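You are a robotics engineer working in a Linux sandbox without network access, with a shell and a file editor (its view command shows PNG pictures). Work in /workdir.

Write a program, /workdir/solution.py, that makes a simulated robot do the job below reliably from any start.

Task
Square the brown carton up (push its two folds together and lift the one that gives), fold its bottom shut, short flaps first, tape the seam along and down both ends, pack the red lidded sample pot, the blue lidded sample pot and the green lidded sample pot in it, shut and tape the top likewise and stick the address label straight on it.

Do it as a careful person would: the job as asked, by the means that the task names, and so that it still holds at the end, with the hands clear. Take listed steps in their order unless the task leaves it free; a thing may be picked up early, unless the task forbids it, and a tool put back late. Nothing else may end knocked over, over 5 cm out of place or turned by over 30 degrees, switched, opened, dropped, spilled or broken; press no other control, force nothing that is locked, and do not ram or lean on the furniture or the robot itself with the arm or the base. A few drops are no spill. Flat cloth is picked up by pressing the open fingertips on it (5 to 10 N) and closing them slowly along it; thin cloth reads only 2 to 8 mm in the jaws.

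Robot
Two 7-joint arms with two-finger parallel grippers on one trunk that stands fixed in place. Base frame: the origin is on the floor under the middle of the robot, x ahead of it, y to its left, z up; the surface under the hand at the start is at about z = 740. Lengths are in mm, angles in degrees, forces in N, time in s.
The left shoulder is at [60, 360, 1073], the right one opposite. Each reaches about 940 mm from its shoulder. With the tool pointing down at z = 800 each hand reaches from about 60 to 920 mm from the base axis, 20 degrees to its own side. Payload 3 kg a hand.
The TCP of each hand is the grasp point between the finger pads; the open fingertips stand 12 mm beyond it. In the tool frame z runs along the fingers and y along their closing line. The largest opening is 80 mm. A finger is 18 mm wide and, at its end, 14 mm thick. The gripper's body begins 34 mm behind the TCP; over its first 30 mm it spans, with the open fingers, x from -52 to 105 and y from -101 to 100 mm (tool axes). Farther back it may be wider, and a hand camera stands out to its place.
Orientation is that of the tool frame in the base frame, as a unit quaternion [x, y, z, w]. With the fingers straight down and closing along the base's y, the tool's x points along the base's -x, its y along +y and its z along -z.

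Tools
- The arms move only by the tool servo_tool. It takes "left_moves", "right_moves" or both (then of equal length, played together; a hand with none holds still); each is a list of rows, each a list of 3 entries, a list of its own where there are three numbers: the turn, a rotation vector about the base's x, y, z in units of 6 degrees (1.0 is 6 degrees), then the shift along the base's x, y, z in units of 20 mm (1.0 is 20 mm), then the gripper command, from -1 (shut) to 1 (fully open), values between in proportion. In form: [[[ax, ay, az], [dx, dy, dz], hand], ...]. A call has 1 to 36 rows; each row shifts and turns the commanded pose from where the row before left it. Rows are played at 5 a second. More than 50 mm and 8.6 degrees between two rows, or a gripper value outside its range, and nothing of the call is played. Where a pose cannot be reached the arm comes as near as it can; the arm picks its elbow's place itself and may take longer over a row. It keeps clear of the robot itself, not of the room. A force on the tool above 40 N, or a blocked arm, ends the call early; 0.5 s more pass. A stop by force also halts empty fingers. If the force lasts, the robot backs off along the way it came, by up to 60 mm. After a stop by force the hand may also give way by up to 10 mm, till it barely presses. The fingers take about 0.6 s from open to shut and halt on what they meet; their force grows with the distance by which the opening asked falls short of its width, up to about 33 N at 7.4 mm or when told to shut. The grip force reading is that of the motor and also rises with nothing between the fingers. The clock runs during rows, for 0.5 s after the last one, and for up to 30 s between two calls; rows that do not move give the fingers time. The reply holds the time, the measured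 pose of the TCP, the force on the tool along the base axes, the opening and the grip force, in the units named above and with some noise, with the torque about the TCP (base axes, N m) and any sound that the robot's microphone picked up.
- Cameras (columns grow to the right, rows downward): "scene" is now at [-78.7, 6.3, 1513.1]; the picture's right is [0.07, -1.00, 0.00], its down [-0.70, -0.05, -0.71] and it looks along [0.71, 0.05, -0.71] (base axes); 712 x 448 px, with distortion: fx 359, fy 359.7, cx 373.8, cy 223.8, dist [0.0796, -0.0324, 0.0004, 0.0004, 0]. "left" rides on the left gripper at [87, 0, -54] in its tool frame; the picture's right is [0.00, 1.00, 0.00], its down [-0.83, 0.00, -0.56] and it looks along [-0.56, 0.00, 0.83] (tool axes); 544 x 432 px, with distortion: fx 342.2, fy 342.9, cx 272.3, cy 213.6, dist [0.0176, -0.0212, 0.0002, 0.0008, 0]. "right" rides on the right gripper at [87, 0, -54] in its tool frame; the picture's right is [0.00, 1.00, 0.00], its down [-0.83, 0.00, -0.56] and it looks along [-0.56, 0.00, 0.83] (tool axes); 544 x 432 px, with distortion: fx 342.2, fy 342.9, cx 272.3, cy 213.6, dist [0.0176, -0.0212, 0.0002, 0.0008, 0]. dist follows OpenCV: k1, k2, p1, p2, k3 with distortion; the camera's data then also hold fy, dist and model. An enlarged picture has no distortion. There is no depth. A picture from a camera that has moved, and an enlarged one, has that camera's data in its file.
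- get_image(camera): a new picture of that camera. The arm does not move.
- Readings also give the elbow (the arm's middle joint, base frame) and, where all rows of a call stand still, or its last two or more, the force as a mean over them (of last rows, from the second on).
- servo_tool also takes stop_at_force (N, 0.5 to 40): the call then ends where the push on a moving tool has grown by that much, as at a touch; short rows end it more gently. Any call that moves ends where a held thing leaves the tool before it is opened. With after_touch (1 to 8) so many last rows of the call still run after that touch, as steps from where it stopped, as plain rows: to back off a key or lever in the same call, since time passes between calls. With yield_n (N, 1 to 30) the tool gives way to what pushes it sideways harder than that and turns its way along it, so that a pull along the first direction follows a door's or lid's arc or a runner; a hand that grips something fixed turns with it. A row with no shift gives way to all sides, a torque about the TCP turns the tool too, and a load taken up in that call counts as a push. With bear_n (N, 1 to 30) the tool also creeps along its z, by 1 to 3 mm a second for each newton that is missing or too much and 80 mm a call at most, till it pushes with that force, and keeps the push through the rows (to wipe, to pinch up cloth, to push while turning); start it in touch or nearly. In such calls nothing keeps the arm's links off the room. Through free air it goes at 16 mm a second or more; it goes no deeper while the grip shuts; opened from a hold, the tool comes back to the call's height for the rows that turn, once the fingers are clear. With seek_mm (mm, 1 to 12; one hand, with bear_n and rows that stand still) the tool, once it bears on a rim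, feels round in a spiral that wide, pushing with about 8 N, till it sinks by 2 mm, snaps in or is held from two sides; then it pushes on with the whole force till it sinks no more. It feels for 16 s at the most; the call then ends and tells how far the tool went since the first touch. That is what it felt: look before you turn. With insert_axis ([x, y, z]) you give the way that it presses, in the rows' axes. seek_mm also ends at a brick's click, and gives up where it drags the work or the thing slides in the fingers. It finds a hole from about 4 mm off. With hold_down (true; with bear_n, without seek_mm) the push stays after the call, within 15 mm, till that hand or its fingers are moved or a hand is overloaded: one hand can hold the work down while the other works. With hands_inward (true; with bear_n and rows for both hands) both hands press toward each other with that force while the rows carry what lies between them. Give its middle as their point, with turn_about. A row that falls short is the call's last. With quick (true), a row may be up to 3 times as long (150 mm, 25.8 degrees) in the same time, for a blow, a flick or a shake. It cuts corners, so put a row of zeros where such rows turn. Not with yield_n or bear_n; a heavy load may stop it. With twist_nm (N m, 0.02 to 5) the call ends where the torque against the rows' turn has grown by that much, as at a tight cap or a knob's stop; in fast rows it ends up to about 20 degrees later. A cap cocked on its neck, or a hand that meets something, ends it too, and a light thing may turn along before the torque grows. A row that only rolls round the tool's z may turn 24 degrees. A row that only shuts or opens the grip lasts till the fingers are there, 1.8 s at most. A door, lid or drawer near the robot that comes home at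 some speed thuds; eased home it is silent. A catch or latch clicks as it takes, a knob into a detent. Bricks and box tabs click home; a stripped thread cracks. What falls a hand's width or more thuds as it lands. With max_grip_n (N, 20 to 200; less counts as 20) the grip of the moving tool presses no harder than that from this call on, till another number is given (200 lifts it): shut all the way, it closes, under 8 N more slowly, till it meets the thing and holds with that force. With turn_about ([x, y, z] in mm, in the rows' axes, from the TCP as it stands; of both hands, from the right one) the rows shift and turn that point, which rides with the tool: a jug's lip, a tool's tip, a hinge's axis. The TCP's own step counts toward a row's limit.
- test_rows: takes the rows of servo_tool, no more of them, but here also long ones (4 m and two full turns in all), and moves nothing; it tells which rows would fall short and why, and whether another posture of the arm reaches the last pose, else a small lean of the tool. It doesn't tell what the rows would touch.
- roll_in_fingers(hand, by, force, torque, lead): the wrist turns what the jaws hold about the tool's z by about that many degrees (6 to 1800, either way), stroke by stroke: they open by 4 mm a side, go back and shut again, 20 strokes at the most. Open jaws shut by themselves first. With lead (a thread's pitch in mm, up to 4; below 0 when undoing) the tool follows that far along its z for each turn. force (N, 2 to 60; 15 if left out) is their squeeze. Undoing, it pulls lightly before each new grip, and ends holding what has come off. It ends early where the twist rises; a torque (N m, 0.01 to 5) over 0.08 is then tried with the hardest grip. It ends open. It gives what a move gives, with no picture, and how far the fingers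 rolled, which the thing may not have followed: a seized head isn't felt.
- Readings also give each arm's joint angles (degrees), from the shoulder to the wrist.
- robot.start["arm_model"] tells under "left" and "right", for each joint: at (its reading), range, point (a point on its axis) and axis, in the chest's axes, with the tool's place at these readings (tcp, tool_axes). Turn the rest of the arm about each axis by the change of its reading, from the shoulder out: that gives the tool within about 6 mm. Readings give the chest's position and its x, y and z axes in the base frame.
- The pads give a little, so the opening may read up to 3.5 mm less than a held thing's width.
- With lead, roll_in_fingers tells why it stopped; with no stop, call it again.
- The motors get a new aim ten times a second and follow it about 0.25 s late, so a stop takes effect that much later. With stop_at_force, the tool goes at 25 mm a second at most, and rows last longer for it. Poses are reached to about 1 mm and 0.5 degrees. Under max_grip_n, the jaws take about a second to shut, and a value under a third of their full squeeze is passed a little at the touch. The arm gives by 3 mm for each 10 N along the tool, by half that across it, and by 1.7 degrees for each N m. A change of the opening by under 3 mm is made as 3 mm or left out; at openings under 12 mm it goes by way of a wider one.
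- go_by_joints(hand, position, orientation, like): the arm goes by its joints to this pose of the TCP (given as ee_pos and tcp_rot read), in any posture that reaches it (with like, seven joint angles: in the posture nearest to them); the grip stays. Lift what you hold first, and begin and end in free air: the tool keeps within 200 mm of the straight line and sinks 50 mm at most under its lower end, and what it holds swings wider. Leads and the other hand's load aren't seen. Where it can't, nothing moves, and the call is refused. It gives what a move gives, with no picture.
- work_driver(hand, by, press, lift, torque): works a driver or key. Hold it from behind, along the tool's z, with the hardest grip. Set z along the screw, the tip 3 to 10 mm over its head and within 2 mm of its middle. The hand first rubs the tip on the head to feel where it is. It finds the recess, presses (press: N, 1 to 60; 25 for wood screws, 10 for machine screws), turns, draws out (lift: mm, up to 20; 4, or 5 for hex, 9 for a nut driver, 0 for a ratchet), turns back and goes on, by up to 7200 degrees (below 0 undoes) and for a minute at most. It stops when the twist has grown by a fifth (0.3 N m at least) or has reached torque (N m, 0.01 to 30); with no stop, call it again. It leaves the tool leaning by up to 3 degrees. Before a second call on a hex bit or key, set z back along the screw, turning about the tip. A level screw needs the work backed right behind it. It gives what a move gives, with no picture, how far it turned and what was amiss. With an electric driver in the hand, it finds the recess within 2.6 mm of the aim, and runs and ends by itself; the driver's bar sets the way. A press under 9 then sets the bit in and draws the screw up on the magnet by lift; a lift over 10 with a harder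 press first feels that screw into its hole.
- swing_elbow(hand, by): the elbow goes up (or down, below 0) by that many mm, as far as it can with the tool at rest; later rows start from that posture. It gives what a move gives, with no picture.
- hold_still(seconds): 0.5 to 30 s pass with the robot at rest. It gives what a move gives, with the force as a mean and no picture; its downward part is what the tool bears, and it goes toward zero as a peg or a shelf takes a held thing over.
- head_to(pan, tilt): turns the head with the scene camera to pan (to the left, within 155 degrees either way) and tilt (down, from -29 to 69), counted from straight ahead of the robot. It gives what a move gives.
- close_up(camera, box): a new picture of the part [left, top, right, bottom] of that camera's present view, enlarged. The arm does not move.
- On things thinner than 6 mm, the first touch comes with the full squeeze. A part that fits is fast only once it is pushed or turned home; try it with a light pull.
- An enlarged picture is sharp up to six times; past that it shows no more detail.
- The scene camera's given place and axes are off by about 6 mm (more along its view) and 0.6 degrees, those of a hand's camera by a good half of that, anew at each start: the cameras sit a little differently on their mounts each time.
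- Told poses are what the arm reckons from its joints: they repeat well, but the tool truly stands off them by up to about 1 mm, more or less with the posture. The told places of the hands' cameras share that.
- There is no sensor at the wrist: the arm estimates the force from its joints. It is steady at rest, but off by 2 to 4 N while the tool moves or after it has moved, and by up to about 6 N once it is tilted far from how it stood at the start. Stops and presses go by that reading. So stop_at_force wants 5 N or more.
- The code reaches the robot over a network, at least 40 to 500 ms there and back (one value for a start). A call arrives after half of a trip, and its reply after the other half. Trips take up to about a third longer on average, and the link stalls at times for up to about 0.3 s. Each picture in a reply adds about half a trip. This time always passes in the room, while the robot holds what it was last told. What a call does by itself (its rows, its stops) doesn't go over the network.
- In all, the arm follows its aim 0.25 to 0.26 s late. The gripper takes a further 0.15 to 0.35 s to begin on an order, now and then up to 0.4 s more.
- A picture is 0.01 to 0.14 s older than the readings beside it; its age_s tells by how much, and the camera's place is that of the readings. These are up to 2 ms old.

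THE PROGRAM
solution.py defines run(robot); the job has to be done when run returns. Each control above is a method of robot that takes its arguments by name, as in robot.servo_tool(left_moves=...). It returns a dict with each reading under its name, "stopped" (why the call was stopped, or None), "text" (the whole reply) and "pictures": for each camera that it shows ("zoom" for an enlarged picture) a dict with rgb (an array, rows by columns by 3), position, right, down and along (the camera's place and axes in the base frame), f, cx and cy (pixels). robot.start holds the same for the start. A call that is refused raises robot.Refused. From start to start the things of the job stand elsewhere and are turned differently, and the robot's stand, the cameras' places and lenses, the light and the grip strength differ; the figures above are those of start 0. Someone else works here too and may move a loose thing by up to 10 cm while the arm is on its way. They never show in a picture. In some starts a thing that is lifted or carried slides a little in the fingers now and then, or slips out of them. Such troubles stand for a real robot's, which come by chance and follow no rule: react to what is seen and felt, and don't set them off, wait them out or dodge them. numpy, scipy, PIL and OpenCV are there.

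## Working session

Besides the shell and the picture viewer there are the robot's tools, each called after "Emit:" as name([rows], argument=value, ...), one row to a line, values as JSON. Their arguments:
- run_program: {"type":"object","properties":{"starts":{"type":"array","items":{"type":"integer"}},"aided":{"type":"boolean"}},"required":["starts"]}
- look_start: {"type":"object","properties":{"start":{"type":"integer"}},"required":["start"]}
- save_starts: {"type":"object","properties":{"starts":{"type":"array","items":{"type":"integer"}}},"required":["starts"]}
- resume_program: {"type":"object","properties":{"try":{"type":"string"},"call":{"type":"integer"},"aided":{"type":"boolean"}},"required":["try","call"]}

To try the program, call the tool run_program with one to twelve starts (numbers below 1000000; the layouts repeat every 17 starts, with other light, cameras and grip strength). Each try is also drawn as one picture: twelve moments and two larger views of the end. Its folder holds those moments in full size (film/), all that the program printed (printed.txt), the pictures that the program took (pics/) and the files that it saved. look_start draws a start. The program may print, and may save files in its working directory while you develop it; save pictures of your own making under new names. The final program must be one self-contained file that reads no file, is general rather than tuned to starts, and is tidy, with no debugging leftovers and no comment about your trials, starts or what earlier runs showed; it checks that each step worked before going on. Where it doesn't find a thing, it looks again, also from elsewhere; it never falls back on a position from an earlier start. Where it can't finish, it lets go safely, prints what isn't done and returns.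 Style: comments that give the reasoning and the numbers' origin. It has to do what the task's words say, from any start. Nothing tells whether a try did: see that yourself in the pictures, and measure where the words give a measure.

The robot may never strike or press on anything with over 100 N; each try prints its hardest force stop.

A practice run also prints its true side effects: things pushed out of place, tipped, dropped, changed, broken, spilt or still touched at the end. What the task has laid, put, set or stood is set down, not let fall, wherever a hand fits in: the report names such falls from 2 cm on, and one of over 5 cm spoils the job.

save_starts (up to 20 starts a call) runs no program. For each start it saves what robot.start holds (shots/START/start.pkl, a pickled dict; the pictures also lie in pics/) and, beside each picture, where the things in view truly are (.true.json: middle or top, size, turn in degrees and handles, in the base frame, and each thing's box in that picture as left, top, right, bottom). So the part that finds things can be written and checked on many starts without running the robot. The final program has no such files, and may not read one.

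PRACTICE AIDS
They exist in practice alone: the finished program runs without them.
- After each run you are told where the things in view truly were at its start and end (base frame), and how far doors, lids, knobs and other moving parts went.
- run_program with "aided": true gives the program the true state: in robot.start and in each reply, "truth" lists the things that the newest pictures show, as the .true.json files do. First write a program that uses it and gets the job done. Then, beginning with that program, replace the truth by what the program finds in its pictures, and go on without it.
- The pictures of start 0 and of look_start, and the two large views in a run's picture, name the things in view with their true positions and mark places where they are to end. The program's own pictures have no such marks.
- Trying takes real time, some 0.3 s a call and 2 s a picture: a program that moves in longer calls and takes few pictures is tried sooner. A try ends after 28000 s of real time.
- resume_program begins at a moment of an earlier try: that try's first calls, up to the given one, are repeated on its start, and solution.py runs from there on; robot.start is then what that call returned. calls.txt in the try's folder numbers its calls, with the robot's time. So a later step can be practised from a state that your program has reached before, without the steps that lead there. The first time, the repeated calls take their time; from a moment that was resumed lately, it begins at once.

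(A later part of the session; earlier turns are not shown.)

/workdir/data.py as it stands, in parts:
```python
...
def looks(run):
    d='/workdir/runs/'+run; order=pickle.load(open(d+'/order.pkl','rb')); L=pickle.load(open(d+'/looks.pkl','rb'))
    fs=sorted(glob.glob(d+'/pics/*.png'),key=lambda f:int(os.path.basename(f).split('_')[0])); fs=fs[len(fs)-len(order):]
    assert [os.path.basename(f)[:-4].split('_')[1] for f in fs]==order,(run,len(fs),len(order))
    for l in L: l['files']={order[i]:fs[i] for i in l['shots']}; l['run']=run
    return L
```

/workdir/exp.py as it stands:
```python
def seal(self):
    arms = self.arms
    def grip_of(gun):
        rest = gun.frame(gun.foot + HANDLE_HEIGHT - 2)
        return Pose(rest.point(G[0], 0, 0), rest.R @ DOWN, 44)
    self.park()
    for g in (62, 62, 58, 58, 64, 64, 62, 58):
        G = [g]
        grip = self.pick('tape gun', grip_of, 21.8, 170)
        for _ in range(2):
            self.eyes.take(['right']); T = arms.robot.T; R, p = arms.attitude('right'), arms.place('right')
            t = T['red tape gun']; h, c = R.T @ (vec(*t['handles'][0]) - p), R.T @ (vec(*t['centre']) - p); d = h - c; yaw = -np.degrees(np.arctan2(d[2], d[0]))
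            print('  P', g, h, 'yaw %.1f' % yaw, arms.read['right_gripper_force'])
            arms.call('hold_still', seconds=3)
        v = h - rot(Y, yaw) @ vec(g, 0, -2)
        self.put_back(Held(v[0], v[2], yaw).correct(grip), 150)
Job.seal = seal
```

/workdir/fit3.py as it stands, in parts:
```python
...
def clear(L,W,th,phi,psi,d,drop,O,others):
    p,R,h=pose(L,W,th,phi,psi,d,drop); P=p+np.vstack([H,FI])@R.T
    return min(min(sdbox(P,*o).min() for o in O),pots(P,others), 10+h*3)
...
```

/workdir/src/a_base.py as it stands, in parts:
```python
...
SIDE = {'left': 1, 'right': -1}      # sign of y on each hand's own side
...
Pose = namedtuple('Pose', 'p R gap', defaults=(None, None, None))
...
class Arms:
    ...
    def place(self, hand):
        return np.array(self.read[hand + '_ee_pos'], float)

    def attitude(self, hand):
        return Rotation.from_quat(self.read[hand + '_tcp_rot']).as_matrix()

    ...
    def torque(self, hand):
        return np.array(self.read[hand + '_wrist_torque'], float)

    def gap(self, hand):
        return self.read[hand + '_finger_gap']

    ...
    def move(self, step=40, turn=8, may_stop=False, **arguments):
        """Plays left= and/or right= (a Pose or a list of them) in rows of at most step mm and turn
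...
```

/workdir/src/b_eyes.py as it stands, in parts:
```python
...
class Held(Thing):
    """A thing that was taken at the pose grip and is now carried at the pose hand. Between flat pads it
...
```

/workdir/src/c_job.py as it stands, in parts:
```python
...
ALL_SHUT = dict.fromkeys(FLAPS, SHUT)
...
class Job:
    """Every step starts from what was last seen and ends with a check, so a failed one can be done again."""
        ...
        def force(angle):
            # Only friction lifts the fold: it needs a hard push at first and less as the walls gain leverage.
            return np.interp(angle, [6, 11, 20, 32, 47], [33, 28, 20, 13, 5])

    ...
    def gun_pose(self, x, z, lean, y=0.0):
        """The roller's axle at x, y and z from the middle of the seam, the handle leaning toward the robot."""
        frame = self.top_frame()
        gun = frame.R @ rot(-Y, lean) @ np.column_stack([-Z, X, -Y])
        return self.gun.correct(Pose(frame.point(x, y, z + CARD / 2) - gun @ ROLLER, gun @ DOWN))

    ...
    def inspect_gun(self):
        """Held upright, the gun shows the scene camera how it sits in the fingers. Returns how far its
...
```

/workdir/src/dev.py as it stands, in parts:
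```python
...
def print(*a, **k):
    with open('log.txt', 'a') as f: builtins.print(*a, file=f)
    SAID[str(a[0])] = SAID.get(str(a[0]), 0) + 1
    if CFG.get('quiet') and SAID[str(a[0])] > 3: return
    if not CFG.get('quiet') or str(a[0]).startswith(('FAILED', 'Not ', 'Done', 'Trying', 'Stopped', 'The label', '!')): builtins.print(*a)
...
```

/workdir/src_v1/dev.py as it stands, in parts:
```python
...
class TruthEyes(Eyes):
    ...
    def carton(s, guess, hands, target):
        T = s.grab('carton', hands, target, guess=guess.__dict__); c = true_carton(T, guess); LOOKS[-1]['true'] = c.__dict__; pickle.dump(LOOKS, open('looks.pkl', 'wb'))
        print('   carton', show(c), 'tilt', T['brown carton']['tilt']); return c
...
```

```bash
cd /workdir && for d in $(ls -d runs/0[6-9]*_start* runs/1*_start*); do [ -f $d/log.txt ] && grep -h "heard.*snap" $d/log.txt | grep -v "snap$" | while read a n w1 w2 rest; do ln=${w2%)}; echo "$d $n $rest :: $(sed -n ${ln}p $d/solution.py | cut -c1-70)"; done; done | sed 's/  */ /g' | tail -40; grep -c "gun mid" runs/0[89]*_start*/log.txt runs/10*/log.txt | awk -F: '{s+=$2} END {print s}'; grep -v "^ *look\|joints\|find\|still" runs/105_start30/log.txt | sed 's/l\[[^]]*\] F\[[^]]*\]//; s/  */ /g' | cut -c1-90 | tail -24 | grep -v "@1478"
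```

```text
runs/068_start12 heard 1307) snap, thud, thud, thud :: 
runs/068_start3 heard 1307) snap, thud :: 
runs/068_start5 heard 1307) snap, thud :: 
runs/072_start10 128 snap, rip :: roll((x + 2, 2, -15), (111, z - 4, -15), (108, z, -15), (9
runs/073_start10 ('tape', 0.8, 16.7] [-1.7, -0.6, -6.7] 21.8 [ 499. 11. 1150.] ['heard: snap'] [0.36, 0.2, -0.15] [-0.3, -5.4, 24.2, 135.0, 108.9, 71.3, 47.4] :: 
runs/076_start10 ('lay_strip', -0.8, 17.0] [-0.2, -1.4, -5.1] 22.1 [ 806. -2. 1036.] ['heard: snap'] [0.13, 0.02, -0.03] :: 
runs/076_start10 ('lay_strip', 1.6, 15.6] [-0.4, -0.7, -7.3] 21.8 [ 526. 4. 1166.] ['heard: snap'] [0.36, 0.03, -0.01] :: 
runs/077_start10 ('lay_strip', 1.6, 14.9] [-0.4, 0.2, -7.0] 21.8 [ 527. 6. 1166.] ['heard: snap'] [0.42, 0.05, 0.04] :: 
runs/083_start3 308 rip, snap, rip :: heard.append(roll((-108 + harder, -20, 64), (-107 + harder, ta
runs/083_start3 318 rip, snap, rip :: heard.append(roll((-108 + harder, -20, 64), (-107 + harder, ta
runs/084_start3 ('lay_strip', 0.4, 11.9] [-2.6, -0.4, -4.9] 21.8 [ 524. -28. 1100.] ['heard: snap'] [0.25, 0.05, -0.44] :: 
runs/085_start3 309 rip, snap, rip :: heard.append(roll((-108 + harder, -20, 64), (-107 + harder, ta
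runs/085_start3 317 rip, snap, rip :: whole = self.lay_strip(pose, 0, self.hold_side) or self.lay_st
runs/085_start3 326 rip, snap, rip :: whole = self.lay_strip(pose, 0, self.hold_side) or self.lay_st
runs/085_start3 335 rip, snap, rip :: whole = self.lay_strip(pose, 0, self.hold_side) or self.lay_st
runs/085_start3 344 rip, snap, rip :: whole = self.lay_strip(pose, 0, self.hold_side) or self.lay_st
runs/086_start3 317 rip, snap, rip :: whole = self.lay_strip(pose, 0, self.hold_side) or self.lay_st
runs/086_start3 344 rip, snap, rip :: whole = self.lay_strip(pose, 0, self.hold_side) or self.lay_st
runs/086_start3 362 rip, snap, rip :: whole = self.lay_strip(pose, 0, self.hold_side) or self.lay_st
runs/087_start3 314 snap, rip :: whole = self.lay_strip(pose, 0, self.hold_side) or self.lay_st
runs/087_start3 329 snap, rip :: whole = self.lay_strip(pose, 0, self.hold_side) or self.lay_st
runs/087_start3 345 snap, rip :: whole = self.lay_strip(pose, 0, self.hold_side) or self.lay_st
runs/087_start3 360 snap, rip :: whole = self.lay_strip(pose, 0, self.hold_side) or self.lay_st
runs/095_start18 140 snap, rip :: heard.append(roll((124, 10, -15), (113, 19, -15), (101, 19, -1
runs/095_start18 210 snap, rip :: heard.append(roll((124, 10, -15), (113, 19, -15), (101, 19, -1
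runs/095_start18 280 snap, rip :: heard.append(roll((124, 10, -15), (113, 19, -15), (101, 19, -1
runs/096_start18 ('lay_strip', -3.1, 19.6] [-0.8, -1.6, -6.0] 21.9 [ 809. 4. 1045.] ['heard: snap'] [-0.02, -0.02, 0.19] :: 
runs/096_start18 141 snap, rip :: heard.append(roll((124, 10, -15), (113, 19, -15), (101, 19, -1
runs/096_start18 ('lay_strip', -3.2, 18.8] [1.0, -0.1, -0.6] 21.9 [ 767. 4. 1100.] ['heard: snap, rip'] [0.44, 0.56, 0.35] :: 
runs/101_start27 325 rip, snap, rip :: near = roll((-122, -10, 86), (x, -10, 86), (x, tail, 86))
runs/101_start29 146 snap, rip :: top = roll((124, 10, -15), (113, 19, -15), (101, 19, -15), (99
runs/101_start29 204 snap, rip :: top = roll((124, 10, -15), (113, 19, -15), (101, 19, -15), (99
runs/101_start30 313 rip, snap, rip :: near = roll((-122, -10, 86), (x, -10, 86), (x, tail, 86))
runs/101_start30 326 rip, snap, rip :: near = roll((-122, -10, 86), (x, -10, 86), (x, tail, 86))
runs/101_start30 377 snap, rip :: top = roll((124, 10, -15), (113, 19, -15), (101, 19, -15), (99
runs/101_start30 386 rip, snap, rip :: near = roll((-122, -10, 86), (x, -10, 86), (x, tail, 86))
runs/104_start30 349 snap, rip :: near = roll((-122, -10, 86), (x, -10, 86), (x, tail, 86))
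runs/104_start30 355 snap, rip :: top = roll((124, 10, -15), (113, 19, -15), (101, 19, -15), (99
runs/105_start30 313 snap, rip :: top = roll((124, 10, -15), (113, 19, -15), (101, 19, -15), (99
runs/105_start30 351 snap, rip :: top = roll((124, 10, -15), (113, 19, -15), (101, 19, -15), (99
64
 @1475.12 r[320 -6 857] F[ 0 -1 -4] 22.0 0.4
 @1475.3 r[315 -6 870] F[ 4 -2 -4] 22.0 0.14
 @1475.6 r[310 -6 885] F[ 4 -2 -4] 22.0 0.19
 @1475.9 r[319 -6 889] F[ 4 0 -5] 22.0 0.11
 @1475.12 r[320 -6 880] F[-3 -1 -4] 22.0 0.4 rip
 @1475.15 r[320 -5 866] F[-4 -1 -4] 22.0 0.47
 @1475.18 r[320 -6 857] F[-3 0 -5] 22.0 0.44 rip
 heard 388 ('lay_strip', 1478) snap
 gun aside [-2.4 -0.8 0.8] y -1 22.0 FL [ 1.6 -0.4 15.8] [609.0, -89.0, 797.0]
 in hand held [-5.5 7.2 1.7] q 0.51
 roller moved 0.6
FAILED 10 (Failed(Failed('the tape does not run along the seam from wall to wall in one pised: -e expression #1, char 1: unknown command: '['
sed: -e expression #1, char 1: unknown command: '['
sed: -e expression #1, char 1: unknown command: '('
sed: -e expression #1, char 1: unknown command: '('
sed: -e expression #1, char 1: unknown command: '('
sed: -e expression #1, char 1: unknown command: '('
sed: -e expression #1, char 1: unknown command: '['
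sed: -e expression #1, char 1: unknown command: '['
sed: -e expression #1, char 1: unknown command: '['
sed: -e expression #1, char 1: unknown command: '['
sed: -e expression #1, char 1: unknown command: '['
sed: -e expression #1, char 1: unknown command: '['
sed: -e expression #1, char 1: unknown command: '['
```

```bash
cd /workdir && sed -n 300,316p runs/105_start30/calls.txt | tr '\n' ';'; python3 - <<'P'
import pickle
L=pickle.load(open('runs/105_start30/looks.pkl','rb'))
print([(l['kind'],l['n']) for l in L][6:])
P
grep "look hold_seam\|look shut" runs/105_start30/log.txt; cat exp.py | head -40
```

```text
300 647.4 s servo_tool;301 647.6 s get_image;302 650.0 s servo_tool;303 651.9 s servo_tool;304 655.1 s servo_tool;305 655.3 s get_image;306 660.9 s servo_tool;307 661.0 s get_image;308 661.3 s close_up;309 663.9 s servo_tool;310 664.8 s servo_tool;311 666.6 s servo_tool;312 670.1 s servo_tool;313 674.0 s servo_tool;314 677.4 s servo_tool;315 677.6 s get_image;316 679.2 s servo_tool;[('approach', 291), ('approach', 293), ('seek', 297), ('approach', 299), ('approach', 301), ('gun lifted', 305), ('gun aside', 307), ('inspect_gun', 308), ('gun mid', 315), ('gun aside', 347), ('inspect_gun', 348), ('gun mid', 353), ('gun aside', 390), ('inspect_gun', 391)]
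   look shut_in_turn bottom [604.9 -16.8 -2.4 92.8 90. 90. 90. -65.1] err [-0.6 -0.1 -0.1 0. 0. 0. -0.3 -1. ] q 0.50
   look hold_seam bottom [604.8 -16.2 -2.4 93.1 90. 90. 40.5 90. ] err [-0.7 0.2 -0.3 0.7 0. 0. -0.3 -0.3] q 0.53
   look hold_seam bottom [604.5 -17.3 -1.8 92.7 90. 90. 90. 90. ] err [-1. -0.4 0. 0.5 0. 0. -0.3 -0.3] q 0.59
def seal(self):
    arms = self.arms
    def grip_of(gun):
        rest = gun.frame(gun.foot + HANDLE_HEIGHT - 2)
        return Pose(rest.point(G[0], 0, 0), rest.R @ DOWN, 44)
    self.park()
    for g in (62, 62, 58, 58, 64, 64, 62, 58):
        G = [g]
        grip = self.pick('tape gun', grip_of, 21.8, 170)
        for _ in range(2):
            self.eyes.take(['right']); T = arms.robot.T; R, p = arms.attitude('right'), arms.place('right')
            t = T['red tape gun']; h, c = R.T @ (vec(*t['handles'][0]) - p), R.T @ (vec(*t['centre']) - p); d = h - c; yaw = -np.degrees(np.arctan2(d[2], d[0]))
            print('  P', g, h, 'yaw %.1f' % yaw, arms.read['right_gripper_force'])
            arms.call('hold_still', seconds=3)
        v = h - rot(Y, yaw) @ vec(g, 0, -2)
        self.put_back(Held(v[0], v[2], yaw).correct(grip), 150)
Job.seal = seal
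```

```bash
cd /workdir && cat > exp_head.py <<'P'
def setup(self, carton=(604.5, -17.3, -1.8), gun=(-0.6, 2.4, 1.7)):
    arms = self.arms
    arms.aim = {h: Pose(arms.place(h), arms.attitude(h), 0.0 if h == 'right' else 50.0) for h in SIDE}
    self.carton = replace(self.carton, x=carton[0], y=carton[1], yaw=carton[2], **ALL_SHUT)
    self.gun = Held(*gun, self.loose['tape gun'], None)
    def roll(*points, step=5, say=''):
        arms.sounds.clear()
        arms.move(right=[self.gun_pose(*point) for point in points], step=step, turn=4)
        if say: print('E', say, points[-1], arms.force('right'), arms.torque('right')[1], arms.gap('right'), *arms.sounds)
        return list(arms.sounds)
    return roll
P
cat exp_head.py > exp.py; cat >> exp.py <<'P'
def seal(self):
    roll = setup(self)
    off = lambda: roll((100, 40, -15), (140, 130, -15), (126, 30, -15), step=20, say='off')
    for z in (-12, -25):
        roll((126, 30, -15), (126, -42, -15), step=20, say='down')
        roll((106, -42, -15), say='press')
        roll((106, z, -15), say='up')
        roll((125, z + 4, -15), say='leave')
        roll((124, 10, -15), (113, 19, -15), (101, 19, -15), say='round')
        roll((99, 9, -15), say='land')
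        roll((85, 9, -15), say='roll')
        off()
    roll((100, 30, -15), (95, 9, -15), (85, 9, -15), say='start')
    x = 85
    for d in (10, 15, 20, 25, 30):
        roll((x, 20, -15), (x - d, 20, -15), (x - d, 9, -15), (x - d - 5, 9, -15), say='hop %d' % d); x -= d + 5
Job.seal = seal
P
./mk from 105:30 10 stop=11 tries=1 quiet exp=1
```

```text
resume 105_start30 call 258
```

Emit:
resume_program(try="105_start30", call=306, aided=false)

```text
start 30: the program ran to its end; ended at 710 s after 22 calls; force stops 0; side effects: wc gun is still touched; wc carton back top is still touched; wc carton front top is still touched; picture: runs/106_start30/film.png
truly, at the start (base frame, mm): brown carton middle [675.0, 62.0, 742.0], turned -95.0 degrees; red lidded sample pot middle [572.0, -240.0, 770.0], turned -89.0 degrees; brown carton inside top [625.0, 66.0, 813.0], turned -95.0 degrees; blue lidded sample pot middle [652.0, -238.0, 770.0], turned -89.0 degrees; green lidded sample pot middle [732.0, -237.0, 770.0], turned -89.0 degrees; address label middle [715.0, 286.0, 823.0], turned -66.0 degrees; label feeder middle [745.0, 300.0, 785.0], turned -66.0 degrees; label board middle [730.0, 293.0, 744.0], turned -66.0 degrees; red tape gun middle [692.0, -362.0, 777.0], turned 1.0 degrees; sample board middle [698.0, -322.0, 744.0], turned -89.0 degrees; brown carton right wall middle [661.0, -108.0, 744.0], turned to 2.0 degrees (shut 90.0, open 0.0); brown carton left bottom flap middle [590.0, 99.0, 748.0], turned to 0.0 degrees (shut 90.0, open 0.0); brown carton left wall middle [677.0, 92.0, 748.0], turned to 2.0 degrees (shut 90.0, open 0.0); brown carton right bottom flap middle [574.0, -100.0, 744.0], turned to -0.0 degrees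 (shut 90.0, open 0.0); brown carton back wall middle [663.0, -77.0, 751.0], turned to 178.0 degrees (shut 90.0, open 0.0); brown carton back bottom flap middle [572.0, -70.0, 751.0], turned to 0.0 degrees (shut 90.0, open 0.0)
truly, at the end (base frame, mm): brown carton middle [607.0, -89.0, 797.0], turned 178.0 degrees; red lidded sample pot middle [641.0, -56.0, 768.0], turned -103.0 degrees; blue lidded sample pot middle [657.0, 7.0, 769.0], turned -58.0 degrees; green lidded sample pot middle [559.0, -12.0, 769.0], turned -111.0 degrees; address label middle [715.0, 286.0, 823.0], turned -66.0 degrees; brown carton right top flap middle [540.0, -13.0, 849.0], turned to 90.0 degrees (shut 90.0, open 0.0); red tape gun middle [648.0, -20.0, 988.0], turned 179.0 degrees; brown carton back top flap middle [604.0, 19.0, 853.0], turned to 90.3 degrees (shut 90.0, open 0.0); brown carton right wall middle [504.0, -14.0, 797.0], turned to 87.2 degrees (shut 90.0, open 0.0); brown carton front top flap middle [608.0, -53.0, 853.0], turned to 90.3 degrees (shut 90.0, open 0.0); brown carton back wall middle [605.0, 55.0, 797.0], turned to 92.8 degrees (shut 90.0, open 0.0); brown carton right bottom flap middle [540.0, -13.0, 745.0], turned to 89.7 degrees (shut 90.0, open 0.0); brown carton left top flap middle [672.0, -21.0, 849.0], turned to 90.0 degrees (shut 90.0, open 0.0); brown carton back bottom flap middle [604.0, 19.0, 742.0], turned to 90.0 degrees (shut 90.0, open 0.0); brown carton front bottom flap middle [608.0, -53.0, 742.0], turned to 90.0 degrees (shut 90.0, open 0.0); brown carton left bottom flap middle [672.0, -21.0, 745.0], turned to 89.7 degrees (shut 90.0, open 0.0)
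truly, parts that move: brown carton right wall turns from 90 (shut) to 0 (open) degrees: 2 at the start, 2 to 87.3 on the way, 87.2 at the end; brown carton left bottom flap turns from 90 (shut) to 0 (open) degrees: 0 at the start, 0 to 89.8 on the way, 89.7 at the end; brown carton left wall turns from 90 (shut) to 0 (open) degrees: 2 at the start, 2 to 87.3 on the way, 87.2 at the end; brown carton right bottom flap turns from 90 (shut) to 0 (open) degrees: -0 at the start, -0 to 89.8 on the way, 89.7 at the end; brown carton back wall turns from 90 (shut) to 0 (open) degrees: 178 at the start, 92.7 to 178 on the way, 92.8 at the end; brown carton back bottom flap turns from 90 (shut) to 0 (open) degrees: 0 at the start, 0 to 90 on the way, 90 at the end; brown carton front top flap turns from 90 (shut) to 0 (open) degrees: -64.1 at the start, -64.1 to 90.3 on the way, 90.3 at the end; brown carton back top flap turns from 90 (shut) to 0 (open) degrees: -63.2 at the start, -63.2 to 90.5 on the way, 90.3 at the end
```

```bash
cd /workdir && cat runs/106_start30/log.txt | grep -v heard | sed 's/  */ /g'
```

```text
10 shut and tape the top [call 258 t661]
E down (126, -42, -15) [ 3.1 -0.9 -4.9] 0.01 22.0
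E press (106, -42, -15) [ 6.8 -1.7 -5.3] -0.69 22.7 rip
E up (106, -12, -15) [ 6. -0.9 -5.7] -0.64 23.0
E leave (125, -8, -15) [ 3.5 -0.6 -4.9] 0.03 22.0
E round (101, 19, -15) [ 3.5 -1. -4.1] 0.0 22.0
E land (99, 9, -15) [ 4.2 -0.5 1.3] 0.3 22.0 snap rip
E roll (85, 9, -15) [ 4.9 -0.8 2.5] 0.36 22.0 rip
E off (126, 30, -15) [ 3.5 -1.5 -5.3] -0.03 22.0 snap
E down (126, -42, -15) [ 2.8 -1.1 -4.3] 0.09 22.0
E press (106, -42, -15) [ 6.5 -0.5 -4. ] -0.54 22.7 rip
E up (106, -25, -15) [ 6.9 -0.3 -3.9] -0.55 23.0
E leave (125, -21, -15) [ 1.9 0. -4.3] 0.01 22.0
E round (101, 19, -15) [ 3. -0.1 -4.1] -0.12 22.0
E land (99, 9, -15) [ 3.6 -1.4 3.8] 0.4 22.0 snap rip
E roll (85, 9, -15) [ 3.5 -1.2 2.1] 0.38 22.0 rip
E off (126, 30, -15) [ 2.5 -0.3 -4.1] -0.03 22.0 snap
E start (85, 9, -15) [4.5 0.9 4. ] 0.56 22.0 rip
E hop 10 (70, 9, -15) [3.4 0.1 3.8] 0.4 22.0 rip
E hop 15 (50, 9, -15) [ 3.7 -0.4 2.8] 0.34 22.0 rip
E hop 20 (25, 9, -15) [ 4.3 -1. 3.5] 0.46 22.0 rip
E hop 25 (-5, 9, -15) [ 3.5 -1.1 2.5] 0.49 22.0 rip rip
E hop 30 (-40, 9, -15) [ 3.5 -1.2 2.3] 0.44 22.0 rip
 fmax 20 9 ['rip']
```

```bash
cd /workdir && cat exp_head.py > exp.py; cat >> exp.py <<'P'
def seal(self):
    roll = setup(self); print('E grip', self.arms.read['right_gripper_force'])
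    off = lambda: roll((100, 40, -15), (140, 130, -15), (126, 30, -15), step=20)
    for x, l in ((102, -15), (98, -15), (106, -25), (102, -25)):
        roll((126, 30, l), (126, -42, l), step=20, say='down')
        roll((x, -42, l), say='press')
        roll((x, -27, l), say='up')
        roll((x, -12, l), say='up')
        roll((125, -8, l), (124, 10, -15), (113, 19, -15), (101, 19, -15), (99, 9, -15), say='land')
        off()
    self.inspect_gun()
Job.seal = seal
P
./mk from 105:30 10 stop=11 tries=1 quiet exp=1; grep -h "leaflet\|instruction" shots/0/*.json 2>/dev/null | head -3; ls shots | head -30 | tr '\n' ' '
```

```text
resume 105_start30 call 258
0 1 10 11 12 13 14 15 16 2 3 4 5 6 7 8 9 
```

Emit:
resume_program(try="105_start30", call=306, aided=false)

```text
start 30: the program ran to its end; ended at 721 s after 29 calls; force stops 0; side effects: wc gun is still touched; wc carton back top is still touched; wc carton front top is still touched; picture: runs/107_start30/film.png
truly, at the start (base frame, mm): brown carton middle [675.0, 62.0, 742.0], turned -95.0 degrees; red lidded sample pot middle [572.0, -240.0, 770.0], turned -89.0 degrees; brown carton inside top [625.0, 66.0, 813.0], turned -95.0 degrees; blue lidded sample pot middle [652.0, -238.0, 770.0], turned -89.0 degrees; green lidded sample pot middle [732.0, -237.0, 770.0], turned -89.0 degrees; address label middle [715.0, 286.0, 823.0], turned -66.0 degrees; label feeder middle [745.0, 300.0, 785.0], turned -66.0 degrees; label board middle [730.0, 293.0, 744.0], turned -66.0 degrees; red tape gun middle [692.0, -362.0, 777.0], turned 1.0 degrees; sample board middle [698.0, -322.0, 744.0], turned -89.0 degrees; brown carton right wall middle [661.0, -108.0, 744.0], turned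 to 2.0 degrees (shut 90.0, open 0.0); brown carton left bottom flap middle [590.0, 99.0, 748.0], turned to 0.0 degrees (shut 90.0, open 0.0); brown carton left wall middle [677.0, 92.0, 748.0], turned to 2.0 degrees (shut 90.0, open 0.0); brown carton right bottom flap middle [574.0, -100.0, 744.0], turned to -0.0 degrees (shut 90.0, open 0.0); brown carton back wall middle [663.0, -77.0, 751.0], turned to 178.0 degrees (shut 90.0, open 0.0); brown carton back bottom flap middle [572.0, -70.0, 751.0], turned to 0.0 degrees (shut 90.0, open 0.0)
truly, at the end (base frame, mm): brown carton middle [606.0, -89.0, 797.0], turned 178.0 degrees; address label middle [715.0, 286.0, 823.0], turned -66.0 degrees; brown carton right top flap middle [539.0, -13.0, 849.0], turned to 90.0 degrees (shut 90.0, open 0.0); red tape gun middle [814.0, -26.0, 1002.0], turned 178.0 degrees; brown carton back top flap middle [604.0, 19.0, 853.0], turned to 90.3 degrees (shut 90.0, open 0.0); brown carton right wall middle [504.0, -14.0, 797.0], turned to 87.2 degrees (shut 90.0, open 0.0); brown carton front top flap middle [608.0, -53.0, 853.0], turned to 90.3 degrees (shut 90.0, open 0.0); brown carton back wall middle [605.0, 55.0, 797.0], turned to 92.8 degrees (shut 90.0, open 0.0); brown carton right bottom flap middle [540.0, -13.0, 745.0], turned to 89.7 degrees (shut 90.0, open 0.0); brown carton left top flap middle [672.0, -21.0, 849.0], turned to 90.0 degrees (shut 90.0, open 0.0); brown carton back bottom flap middle [604.0, 19.0, 742.0], turned to 90.0 degrees (shut 90.0, open 0.0); brown carton left wall middle [707.0, -20.0, 797.0], turned to 87.2 degrees (shut 90.0, open 0.0); carton leaflet middle [1008.0, 75.0, 873.0], turned -92.0 degrees; sample board middle [698.0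, -323.0, 744.0], turned -89.0 degrees; label board middle [730.0, 293.0, 744.0], turned -66.0 degrees; label feeder middle [745.0, 300.0, 785.0], turned -66.0 degrees
truly, parts that move: brown carton right wall turns from 90 (shut) to 0 (open) degrees: 2 at the start, 2 to 87.2 on the way, 87.2 at the end; brown carton left bottom flap turns from 90 (shut) to 0 (open) degrees: 0 at the start, 0 to 0 on the way, 0 at the end; brown carton left wall turns from 90 (shut) to 0 (open) degrees: 2 at the start, 2 to 87.3 on the way, 87.2 at the end; brown carton right bottom flap turns from 90 (shut) to 0 (open) degrees: -0 at the start, -0 to 89.7 on the way, 89.7 at the end; brown carton back wall turns from 90 (shut) to 0 (open) degrees: 178 at the start, 92.8 to 178 on the way, 92.8 at the end; brown carton back bottom flap turns from 90 (shut) to 0 (open) degrees: 0 at the start, 0 to 90 on the way, 90 at the end; brown carton right top flap turns from 90 (shut) to 0 (open) degrees: 90 at the start, 90 to 90 on the way, 90 at the end; brown carton back top flap turns from 90 (shut) to 0 (open) degrees: 90.3 at the start, 90.3 to 90.3 on the way, 90.3 at the end
FAILED 10 Traceback (most recent call last):
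  File "solution.py", line 699, in in_hand
    guesses = sorted((replace(held, x=x, y=y, yaw=yaw) for x, y, yaw in slides),
                     key=lambda guess: fitness(guess.solids(), views, 5)[0, 0])
  File "solution.py", line 700, in <lambda>
    key=lambda guess: fitness(guess.solids(), views, 5)[0, 0])
                              ~~~~~~~~~~~~^^
  File "solution.py", line 410, in solids
    R = self.hand.R @ rot(Y, self.yaw) @ self.grip.R.T
                                         ^^^^^^^^^^^
AttributeError: 'NoneType' object has no attribute 'R'
```

```bash
cd /workdir && cat runs/107_start30/log.txt | grep -v heard | sed 's/  */ /g'
```

```text
10 shut and tape the top [call 258 t661]
E grip 21.8
E down (126, -42, -15) [ 3.1 -0.9 -4.9] 0.01 22.0
E press (102, -42, -15) [ 7.1 -1.4 -5.3] -0.67 23.0 rip
E up (102, -27, -15) [ 6.7 -1.4 -5.6] -0.63 23.4 rip
E up (102, -12, -15) [ 6.5 -1.2 -3.6] -0.54 23.4
E land (99, 9, -15) [ 4.5 -0.6 2.1] 0.41 22.0 rip
E down (126, -42, -15) [ 3.1 -1.5 -5. ] -0.01 22.0
E press (98, -42, -15) [ 7.5 -0.2 -4.7] -0.56 23.8 rip
E up (98, -27, -15) [ 6.2 -1.3 -4.5] -0.66 23.8
E up (98, -12, -15) [ 7.7 -1. -4.3] -0.62 23.8 rip
E land (99, 9, -15) [ 4.6 -0.6 5.1] 0.42 22.0 rip
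E down (126, -42, -25) [ 3.8 -0.9 -5.2] 0.01 22.0
E press (106, -42, -25) [ 7.4 -0.5 -5. ] -0.64 23.0 rip
E up (106, -27, -25) [ 6.9 -0.7 -5.3] -0.63 23.0
E up (106, -12, -25) [ 6.8 0.8 -4.1] -0.49 23.0
E land (99, 9, -15) [ 3.1 -0.9 3. ] 0.48 22.0 snap rip
E down (126, -42, -25) [ 3.9 -0.3 -3.7] -0.03 22.0
E press (102, -42, -25) [ 7.2 0.1 -5. ] -0.72 23.8 rip snap rip
E up (102, -27, -25) [ 7.6 -0.8 -4.8] -0.63 23.8 snap rip
E up (102, -12, -25) [ 6.1 -1.5 -5.8] -0.62 23.8
E land (99, 9, -15) [ 3.7 -1.3 5. ] 0.53 22.3 rip
FAILED 10 Traceback (most recent call last):
 File "solution.py", line 699, in in_hand
 guesses = sorted((replace(held, x=x, y=y, yaw=yaw) for x, y, yaw in slides),
 key=lambda guess: fitness(guess.solids(), views, 5)[0, 0])
 File "solution.py", line 700, in <lambda>
 key=lambda guess: fitness(guess.solids(), views, 5)[0, 0])
 ~~~~~~~~~~~~^^
 File "solution.py", line 410, in solids
 R = self.hand.R @ rot(Y, self.yaw) @ self.grip.R.T
 ^^^^^^^^^^^
AttributeError: 'NoneType' object has no attribute 'R'
```

```bash
cd /workdir && ls v | head -80 | tr '\n' ' '; ls *.md notes* 2>/dev/null; ls runs/00[1-3]*/pics | head -40 | tr '\n' ' '
```

```text
061_start1.png 061_start1_0.png 061_start1_1.png 061_start7.png 061_start7_0.png 061_start7_1.png 063_start2.png 063_start2_0.png 063_start2_1.png 063_start4.png 063_start4_0.png 063_start4_1.png 063_start9.png 063_start9_0.png 063_start9_1.png 064_start8.png 064_start8_0.png 066s7_154.png 067_left.png 067_right.png 067_zoom.png 067s7_176.png 068s0_150.png 068s0_170.png 068s0_327.png 068s11_150.png 068s11_170.png 068s11_328.png 069_left.png 069_right.png 069_zoom.png 070s10_179.png 071_left.png 071_right.png 071_zoom.png 072_left.png 072_right.png 072_zoom.png 073_right.png 073_zoom.png 074_right.png 074_zoom.png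 083s14_148.png 083s14_168.png 083s14_314.png 083s16_172.png 083s16_192.png 083s16_338.png 083s3_148.png 083s3_168.png 083s3_394.png 138_right.png 148_zoom.png 156left.png 156right.png 156zoom.png 157_right.png 166left.png 166right.png 166zoom.png 176left.png 176right.png 176zoom.png 177_right.png 353left.png 353right.png 353zoom.png a.txt b.txt c cal_056_start1.pkl cal_056_start2.pkl cal_056_start3.pkl cal_056_start6.pkl cal_057_start4.pkl cal_057_start5.pkl cal_057_start7.pkl cal_057_start8.pkl cal_057_start9.pkl e0.png runs/002_start0/pics: 000_left.json 000_left.png 000_right.json 000_right.png 000_scene.json 000_scene.png 002_scene.json 002_scene.png 003_zoom.json 003_zoom.png 004_zoom.json 004_zoom.png 005_zoom.json 005_zoom.png 006_zoom.json 006_zoom.png 008_left.json 008_left.png 010_zoom.json 010_zoom.png  runs/003_start0/pics: 000_left.json 000_left.png 000_right.json 000_right.png 000_scene.json 000_scene.png 002_zoom.json 002_zoom.png 003_zoom.json 003_zoom.png 004_zoom.json 004_zoom.png 005_zoom.json 005_zoom.png 006_zoom.json 006_zoom.png 007_zoom.json 
```

```bash
cd /workdir && python3 - <<'P'
import cv2,numpy as np
ims=[cv2.imread('runs/002_start0/pics/%s_zoom.png'%n) for n in ('003','004','005','006')]
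ims=[cv2.resize(i,None,fx=400/i.shape[0],fy=400/i.shape[0]) for i in ims]
cv2.imwrite('v/m.png',np.hstack(ims)); print([i.shape for i in ims])
P
```

```text
[(400, 634, 3), (400, 634, 3), (400, 634, 3), (400, 634, 3)]
```

View /workdir/v/m.png

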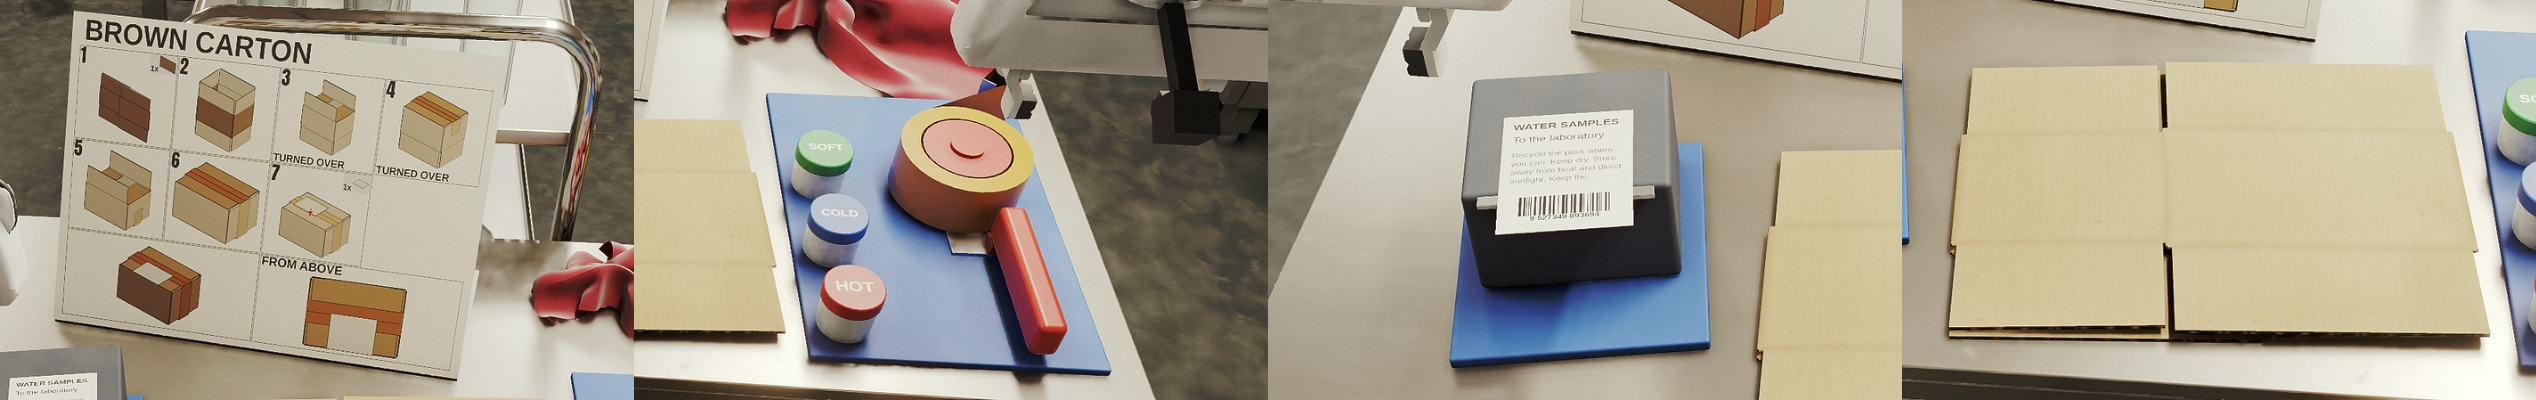

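```bash
cd /workdir && ls -d runs/*start18; for r in 098 099; do d=$(ls -d runs/${r}_start18 2>/dev/null); [ -n "$d" ] && ls $d | tr '\n' ' ' && grep "look hold_seam\|in hand\|heard\|shut and" $d/log.txt | head -8 | sed 's/  */ /g' | cut -c1-150; done; python3 - <<'P'
import pickle,glob
for d in sorted(glob.glob('runs/09*_start18')):
    L=pickle.load(open(d+'/looks.pkl','rb'))
    print(d,[(l['kind'],l['n']) for l in L if 'gun' in l['kind'] or 'tape' in l['kind']][:6], glob.glob(d+'/state05.pkl'))
P
grep -n "GUN_GRIP =" runs/09*_start18/solution.py
```

```text
runs/095_start18
runs/096_start18
runs/097_start18
runs/098_start18
runs/100_start18
runs/101_start18
runs/102_start18
runs/103_start18
calls.txt film film.png log.txt looks.pkl order.pkl pics printed.txt solution.py state05.pkl 5 shut and tape the bottom [call 89 t196]
runs/095_start18 [('gun lifted', 119), ('gun aside', 121), ('tape', 122), ('gun mid', 129), ('gun mid', 142), ('gun end', 148)] ['runs/095_start18/state05.pkl']
runs/096_start18 [('gun lifted', 120), ('gun aside', 122), ('tape', 123), ('gun mid', 130), ('gun mid', 143)] ['runs/096_start18/state05.pkl']
runs/097_start18 [('gun lifted', 129), ('gun aside', 131), ('tape', 132), ('gun end', 163)] ['runs/097_start18/state05.pkl']
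runs/098_start18 [] ['runs/098_start18/state05.pkl']
runs/095_start18/solution.py:765:GUN_GRIP = 58.0
runs/096_start18/solution.py:765:GUN_GRIP = 58.0
runs/097_start18/solution.py:765:GUN_GRIP = 58.0
runs/098_start18/solution.py:765:GUN_GRIP = 62.0
```

```bash
cd /workdir && ./mk quiet stop=6
```

```text
(no output)
```

Emit:
run_program(starts=[18], aided=true)

```text
start 18: the program ran to its end; ended at 338 s after 148 calls; force stops 0; side effects: none; picture: runs/108_start18/film.png
truly, at the start (base frame, mm): brown carton middle [714.0, 65.0, 742.0], turned -94.0 degrees; red lidded sample pot middle [594.0, -214.0, 770.0], turned -96.0 degrees; brown carton inside top [665.0, 68.0, 813.0], turned -94.0 degrees; blue lidded sample pot middle [673.0, -222.0, 770.0], turned -96.0 degrees; green lidded sample pot middle [752.0, -230.0, 770.0], turned -96.0 degrees; address label middle [689.0, 310.0, 823.0], turned -83.0 degrees; brown carton right bottom flap middle [615.0, -99.0, 744.0], turned to -0.0 degrees (shut 90.0, open 0.0); red tape gun middle [698.0, -350.0, 777.0], turned -6.0 degrees; brown carton back bottom flap middle [613.0, -68.0, 751.0], turned to 0.0 degrees (shut 90.0, open 0.0); sample board middle [709.0, -311.0, 744.0], turned -96.0 degrees; brown carton left bottom flap middle [629.0, 101.0, 748.0], turned to 0.0 degrees (shut 90.0, open 0.0); brown carton front bottom flap middle [623.0, 71.0, 742.0], turned to 0.0 degrees (shut 90.0, open 0.0); brown carton right wall middle [702.0, -105.0, 744.0], turned to 2.0 degrees (shut 90.0, open 0.0); brown carton back wall middle [704.0, -75.0, 751.0], turned to 178.0 degrees (shut 90.0, open 0.0); label feeder middle [722.0, 314.0, 785.0], turned -83.0 degrees; brown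 carton left wall middle [716.0, 95.0, 748.0], turned to 2.0 degrees (shut 90.0, open 0.0)
truly, at the end (base frame, mm): brown carton middle [602.0, -67.0, 866.0], turned -1.0 degrees; red lidded sample pot middle [594.0, -214.0, 770.0], turned -96.0 degrees; brown carton inside top [604.0, 5.0, 916.0], turned -1.0 degrees; blue lidded sample pot middle [673.0, -223.0, 770.0], turned -96.0 degrees; green lidded sample pot middle [752.0, -231.0, 770.0], turned -96.0 degrees; address label middle [689.0, 310.0, 823.0], turned -83.0 degrees; brown carton front bottom flap middle [603.0, -31.0, 922.0], turned to 90.3 degrees (shut 90.0, open 0.0); brown carton back bottom flap middle [611.0, 41.0, 922.0], turned to 90.3 degrees (shut 90.0, open 0.0); brown carton left bottom flap middle [541.0, 4.0, 917.0], turned to 91.4 degrees (shut 90.0, open 0.0); brown carton back wall middle [612.0, 76.0, 866.0], turned to 92.8 degrees (shut 90.0, open 0.0); brown carton right bottom flap middle [673.0, 5.0, 918.0], turned to 91.0 degrees (shut 90.0, open 0.0); brown carton left wall middle [505.0, 7.0, 866.0], turned to 87.2 degrees (shut 90.0, open 0.0); brown carton right wall middle [709.0, 3.0, 866.0], turned to 87.2 degrees (shut 90.0, open 0.0); brown carton front top flap middle [602.0, -67.0, 775.0], turned to 0.3 degrees (shut 90.0, open 0.0); brown carton left top flap middle [505.0, 7.0, 779.0], turned to 0.0 degrees (shut 90.0, open 0.0); brown carton back top flap middle [611.0, 75.0, 775.0], turned to 1.9 degrees (shut 90.0, open 0.0)
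truly, parts that move: brown carton right bottom flap turns from 90 (shut) to 0 (open) degrees: -0 at the start, -0 to 172 on the way, 91 at the end; brown carton back bottom flap turns from 90 (shut) to 0 (open) degrees: 0 at the start, 0 to 90.4 on the way, 90.3 at the end; brown carton left bottom flap turns from 90 (shut) to 0 (open) degrees: 0 at the start, 0 to 172 on the way, 91.4 at the end; brown carton front bottom flap turns from 90 (shut) to 0 (open) degrees: 0 at the start, -0.2 to 90.4 on the way, 90.3 at the end; brown carton right wall turns from 90 (shut) to 0 (open) degrees: 2 at the start, 2 to 135 on the way, 87.2 at the end; brown carton back wall turns from 90 (shut) to 0 (open) degrees: 178 at the start, 45 to 178 on the way, 92.8 at the end; brown carton left wall turns from 90 (shut) to 0 (open) degrees: 2 at the start, 2 to 135 on the way, 87.2 at the end; brown carton right top flap turns from 90 (shut) to 0 (open) degrees: -0 at the start, -0 to -0 on the way, 0 at the end
!   slid gun lifted [-0.2  0.2 16.6] y -1 21.9 FL [ 2.4 -1.6 16. ] [599.0, -68.0, 866.0]
!   roller moved 48.2
```

```bash
cd /workdir && ./lg 108_start18 5 30 150; python3 - <<'P'
import pickle,glob
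L=pickle.load(open('runs/108_start18/looks.pkl','rb'))
print([(l['kind'],l['n']) for l in L if 'gun' in l['kind']][:6])
P
```

```text
5 shut and tape the bottom [call 88 t195]
 look hold_seam flaps [603.3 5.2 -4. 87.3 90. 90. 44.2 90. ] err [-1.5 -0.1 -0.1 -0.3 -1. -1.5 0.5 0.2] q 0.47
 look hold_seam flaps [602.5 4.2 -1.2 87.2 90. 90. 90. 90. ] err [-1.8 -0.1 0.5 -0.1 -1. -1.5 -0.4 -0.4] q 0.55
 joints right [-130.3, 12.8, 136.0, 127.2, -9.9, 62.3, 11.1] -> [2.1, -8.3, 1.4, 126.8, -0.1, 61.5, 3.5] off [-0.3 0. 0. ] 5.0s 
 find approach tape gun [ 602.9 -357.9 -5.9] err [-0.1 0.1 0.1] q 0.85 best 0.68
 still tape gun [ 604.7 -358.1 -5.8] err [ 1.7 -0.1 0.2] q 0.82 d 1.8
! slid gun lifted [-0.2 0.2 16.6] y -1 21.9 FL [ 2.4 -1.6 16. ] [599.0, -68.0, 866.0]
 gun aside [-1.2 0.7 16.8] y 0 21.9 FL [ 1.4 -1.4 16.7] [599.0, -68.0, 866.0]
 in hand held [-0.4 -1.5 16.7] q 0.57
! roller moved 48.2
 gun mid [-1.1 0.8 16.5] y 1 22.1 FL [ 1.4 -1.6 16. ] [599.0, -68.0, 866.0]
 heard 135 ('lay_strip', 1478) snap
 gun aside [-1.3 0.2 16.4] y 0 21.9 FL [-2.8 -2.1 19.5] [602.0, -67.0, 866.0]
 in hand held [-3.8 0.5 16.7] q 0.52
 roller moved 0.9
 look seal flaps [604.9 4.2 -0.8 87.3 90. 90. 90. 90. ] err [-2.1 -0.4 0.5 -0. -1. -1.4 -0.3 -0.3] q 0.38
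 fmax 21 10 ['snap']
[('gun lifted', 118), ('gun aside', 120), ('inspect_gun', 121), ('gun mid', 128), ('gun aside', 136), ('inspect_gun', 137)]
```

```bash
cd /workdir && cat exp_head.py > exp.py; cat >> exp.py <<'P'
def seal(self):
    roll = setup(self)
    off = lambda: roll((100, 40, -15), (140, 130, -15), (126, 30, -15), step=20)
    for x, x2, l in ((106, 106, -6), (106, 100, -6), (106, 100, -15), (109, 109, -6), (102, 102, -6), (102, 102, 0)):
        roll((126, 30, l), (126, -40, l), step=20, say='down')
        roll((x, -40, l), say='press')
        roll(((x + x2) / 2, -26, l), say='up')
        roll((x2, -12, l), say='up')
        roll((125, -8, l), (124, 10, -15), (113, 19, -15), (101, 19, -15), (99, 9, -15), say='land')
        off()
Job.seal = seal
P
./mk from 105:30 10 stop=11 tries=1 quiet exp=1
```

```text
resume 105_start30 call 258
```

Emit:
resume_program(try="105_start30", call=306, aided=false)

```text
start 30: the program ran to its end; ended at 747 s after 36 calls; force stops 0; side effects: wc gun is still touched; wc carton back top is still touched; wc carton front top is still touched; picture: runs/109_start30/film.png
truly, at the start (base frame, mm): brown carton middle [675.0, 62.0, 742.0], turned -95.0 degrees; red lidded sample pot middle [572.0, -240.0, 770.0], turned -89.0 degrees; brown carton inside top [625.0, 66.0, 813.0], turned -95.0 degrees; blue lidded sample pot middle [652.0, -238.0, 770.0], turned -89.0 degrees; green lidded sample pot middle [732.0, -237.0, 770.0], turned -89.0 degrees; address label middle [715.0, 286.0, 823.0], turned -66.0 degrees; label feeder middle [745.0, 300.0, 785.0], turned -66.0 degrees; label board middle [730.0, 293.0, 744.0], turned -66.0 degrees; red tape gun middle [692.0, -362.0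, 777.0], turned 1.0 degrees; sample board middle [698.0, -322.0, 744.0], turned -89.0 degrees; brown carton right wall middle [661.0, -108.0, 744.0], turned to 2.0 degrees (shut 90.0, open 0.0); brown carton left bottom flap middle [590.0, 99.0, 748.0], turned to 0.0 degrees (shut 90.0, open 0.0); brown carton left wall middle [677.0, 92.0, 748.0], turned to 2.0 degrees (shut 90.0, open 0.0); brown carton right bottom flap middle [574.0, -100.0, 744.0], turned to -0.0 degrees (shut 90.0, open 0.0); brown carton back wall middle [663.0, -77.0, 751.0], turned to 178.0 degrees (shut 90.0, open 0.0); brown carton back bottom flap middle [572.0, -70.0, 751.0], turned to 0.0 degrees (shut 90.0, open 0.0)
truly, at the end (base frame, mm): brown carton middle [606.0, -89.0, 797.0], turned 178.0 degrees; address label middle [715.0, 286.0, 823.0], turned -66.0 degrees; brown carton right top flap middle [539.0, -13.0, 849.0], turned to 90.0 degrees (shut 90.0, open 0.0); brown carton back top flap middle [603.0, 19.0, 853.0], turned to 90.3 degrees (shut 90.0, open 0.0); brown carton right wall middle [503.0, -14.0, 797.0], turned to 87.2 degrees (shut 90.0, open 0.0); brown carton front top flap middle [607.0, -54.0, 853.0], turned to 90.3 degrees (shut 90.0, open 0.0); brown carton back wall middle [604.0, 54.0, 797.0], turned to 92.8 degrees (shut 90.0, open 0.0); brown carton left top flap middle [671.0, -21.0, 849.0], turned to 90.0 degrees (shut 90.0, open 0.0); red tape gun middle [800.0, -25.0, 930.0], turned 174.0 degrees; brown carton left wall middle [707.0, -21.0, 797.0], turned to 87.2 degrees (shut 90.0, open 0.0); carton leaflet middle [1008.0, 75.0, 873.0], turned -92.0 degrees; sample board middle [698.0, -323.0, 744.0], turned -89.0 degrees; label board middle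 [730.0, 293.0, 744.0], turned -66.0 degrees; label feeder middle [745.0, 300.0, 785.0], turned -66.0 degrees; wine red napkin middle [994.0, -306.0, 757.0], its own corners [[950.0, -199.0, 741.0], [1083.0, -253.0, 749.0], [1035.0, -420.0, 741.0], [881.0, -366.0, 741.0]], 38% lying open; highball glass middle [1229.0, 3.0, 912.0], turned 0.0 degrees
truly, parts that move: brown carton right wall turns from 90 (shut) to 0 (open) degrees: 2 at the start, 2 to 87.2 on the way, 87.2 at the end; brown carton left bottom flap turns from 90 (shut) to 0 (open) degrees: 0 at the start, 0 to 0 on the way, 0 at the end; brown carton left wall turns from 90 (shut) to 0 (open) degrees: 2 at the start, 2 to 87.3 on the way, 87.2 at the end; brown carton right bottom flap turns from 90 (shut) to 0 (open) degrees: -0 at the start, -0 to -0 on the way, -0 at the end; brown carton back wall turns from 90 (shut) to 0 (open) degrees: 178 at the start, 92.8 to 178 on the way, 92.8 at the end; brown carton back bottom flap turns from 90 (shut) to 0 (open) degrees: 0 at the start, 0 to 0 on the way, 0 at the end; brown carton right top flap turns from 90 (shut) to 0 (open) degrees: 90 at the start, 90 to 90 on the way, 90 at the end; brown carton back top flap turns from 90 (shut) to 0 (open) degrees: 90.3 at the start, 90.3 to 90.3 on the way, 90.3 at the end
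```

```bash
cd /workdir && cat runs/109_start30/log.txt | grep -v heard | sed 's/  */ /g'
```

```text
10 shut and tape the top [call 258 t661]
E down (126, -40, -6) [ 3. -0.8 -4.9] 0.05 22.0
E press (106, -40, -6) [ 6.7 -1.7 -5.1] -0.63 22.7 rip
E up (106.0, -26, -6) [ 6.6 -1.5 -5.2] -0.57 22.7
E up (106, -12, -6) [ 6.7 -0.6 -3.5] -0.41 22.7
E land (99, 9, -15) [ 4.8 -1. 1.4] 0.37 22.0 rip
E down (126, -40, -6) [ 3.8 -0.7 -4.8] 0.05 22.0
E press (106, -40, -6) [ 7.4 0.2 -4.3] -0.55 23.0 rip
E up (103.0, -26, -6) [ 6.8 -1.8 -4.6] -0.63 23.0
E up (100, -12, -6) [ 7.8 -1.1 -4.4] -0.67 23.4 rip
E land (99, 9, -15) [ 4.3 -1. 2.7] 0.32 22.0 rip
E down (126, -40, -15) [ 3.5 -1.3 -4.5] 0.02 22.0
E press (106, -40, -15) [ 7.3 -0.8 -5.2] -0.62 23.0 rip
E up (103.0, -26, -15) [ 7.4 -0.4 -5.4] -0.68 23.4 rip
E up (100, -12, -15) [ 7.2 1.1 -3.9] -0.49 23.8
E land (99, 9, -15) [ 3.6 -0.5 2.3] 0.38 22.0 rip
E down (126, -40, -6) [ 7.8 -1.2 23.2] 0.16 22.0 rip
E press (109, -40, -6) [ 9.4 -1.2 20.8] -0.41 22.3
E up (109.0, -26, -6) [ 5.7 -0.6 -4.8] -0.65 22.7
E up (109, -12, -6) [ 5.5 -0.6 -5.6] -0.57 22.7
E land (99, 9, -15) [ 5.9 -2.5 -5.5] -0.74 24.8
E down (126, -40, -6) [ 8.4 0.6 21. ] 0.16 22.0 snap
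E press (102, -40, -6) [ 9.6 0.2 21.8] -0.49 23.0 rip
E up (102.0, -26, -6) [ 6.5 0.8 -2. ] -0.63 23.4
E up (102, -12, -6) [ 4.7 -0.7 -5.7] -0.62 23.4
E land (99, 9, -15) [ 6.1 -0.6 -5. ] -0.72 24.8
E down (126, -40, 0) [ 5.4 0. 20.7] 0.32 22.3 snap
E press (102, -40, 0) [ 6.7 -0.4 21.9] -0.51 22.3 rip
E up (102.0, -26, 0) [ 5.6 0. -1. ] -0.66 22.7
E up (102, -12, 0) [ 6.4 -0.8 -4.7] -0.53 22.7
E land (99, 9, -15) [ 6.5 -0.5 -3.7] -0.71 24.8
 fmax 20 25 ['snap', 'rip']
```

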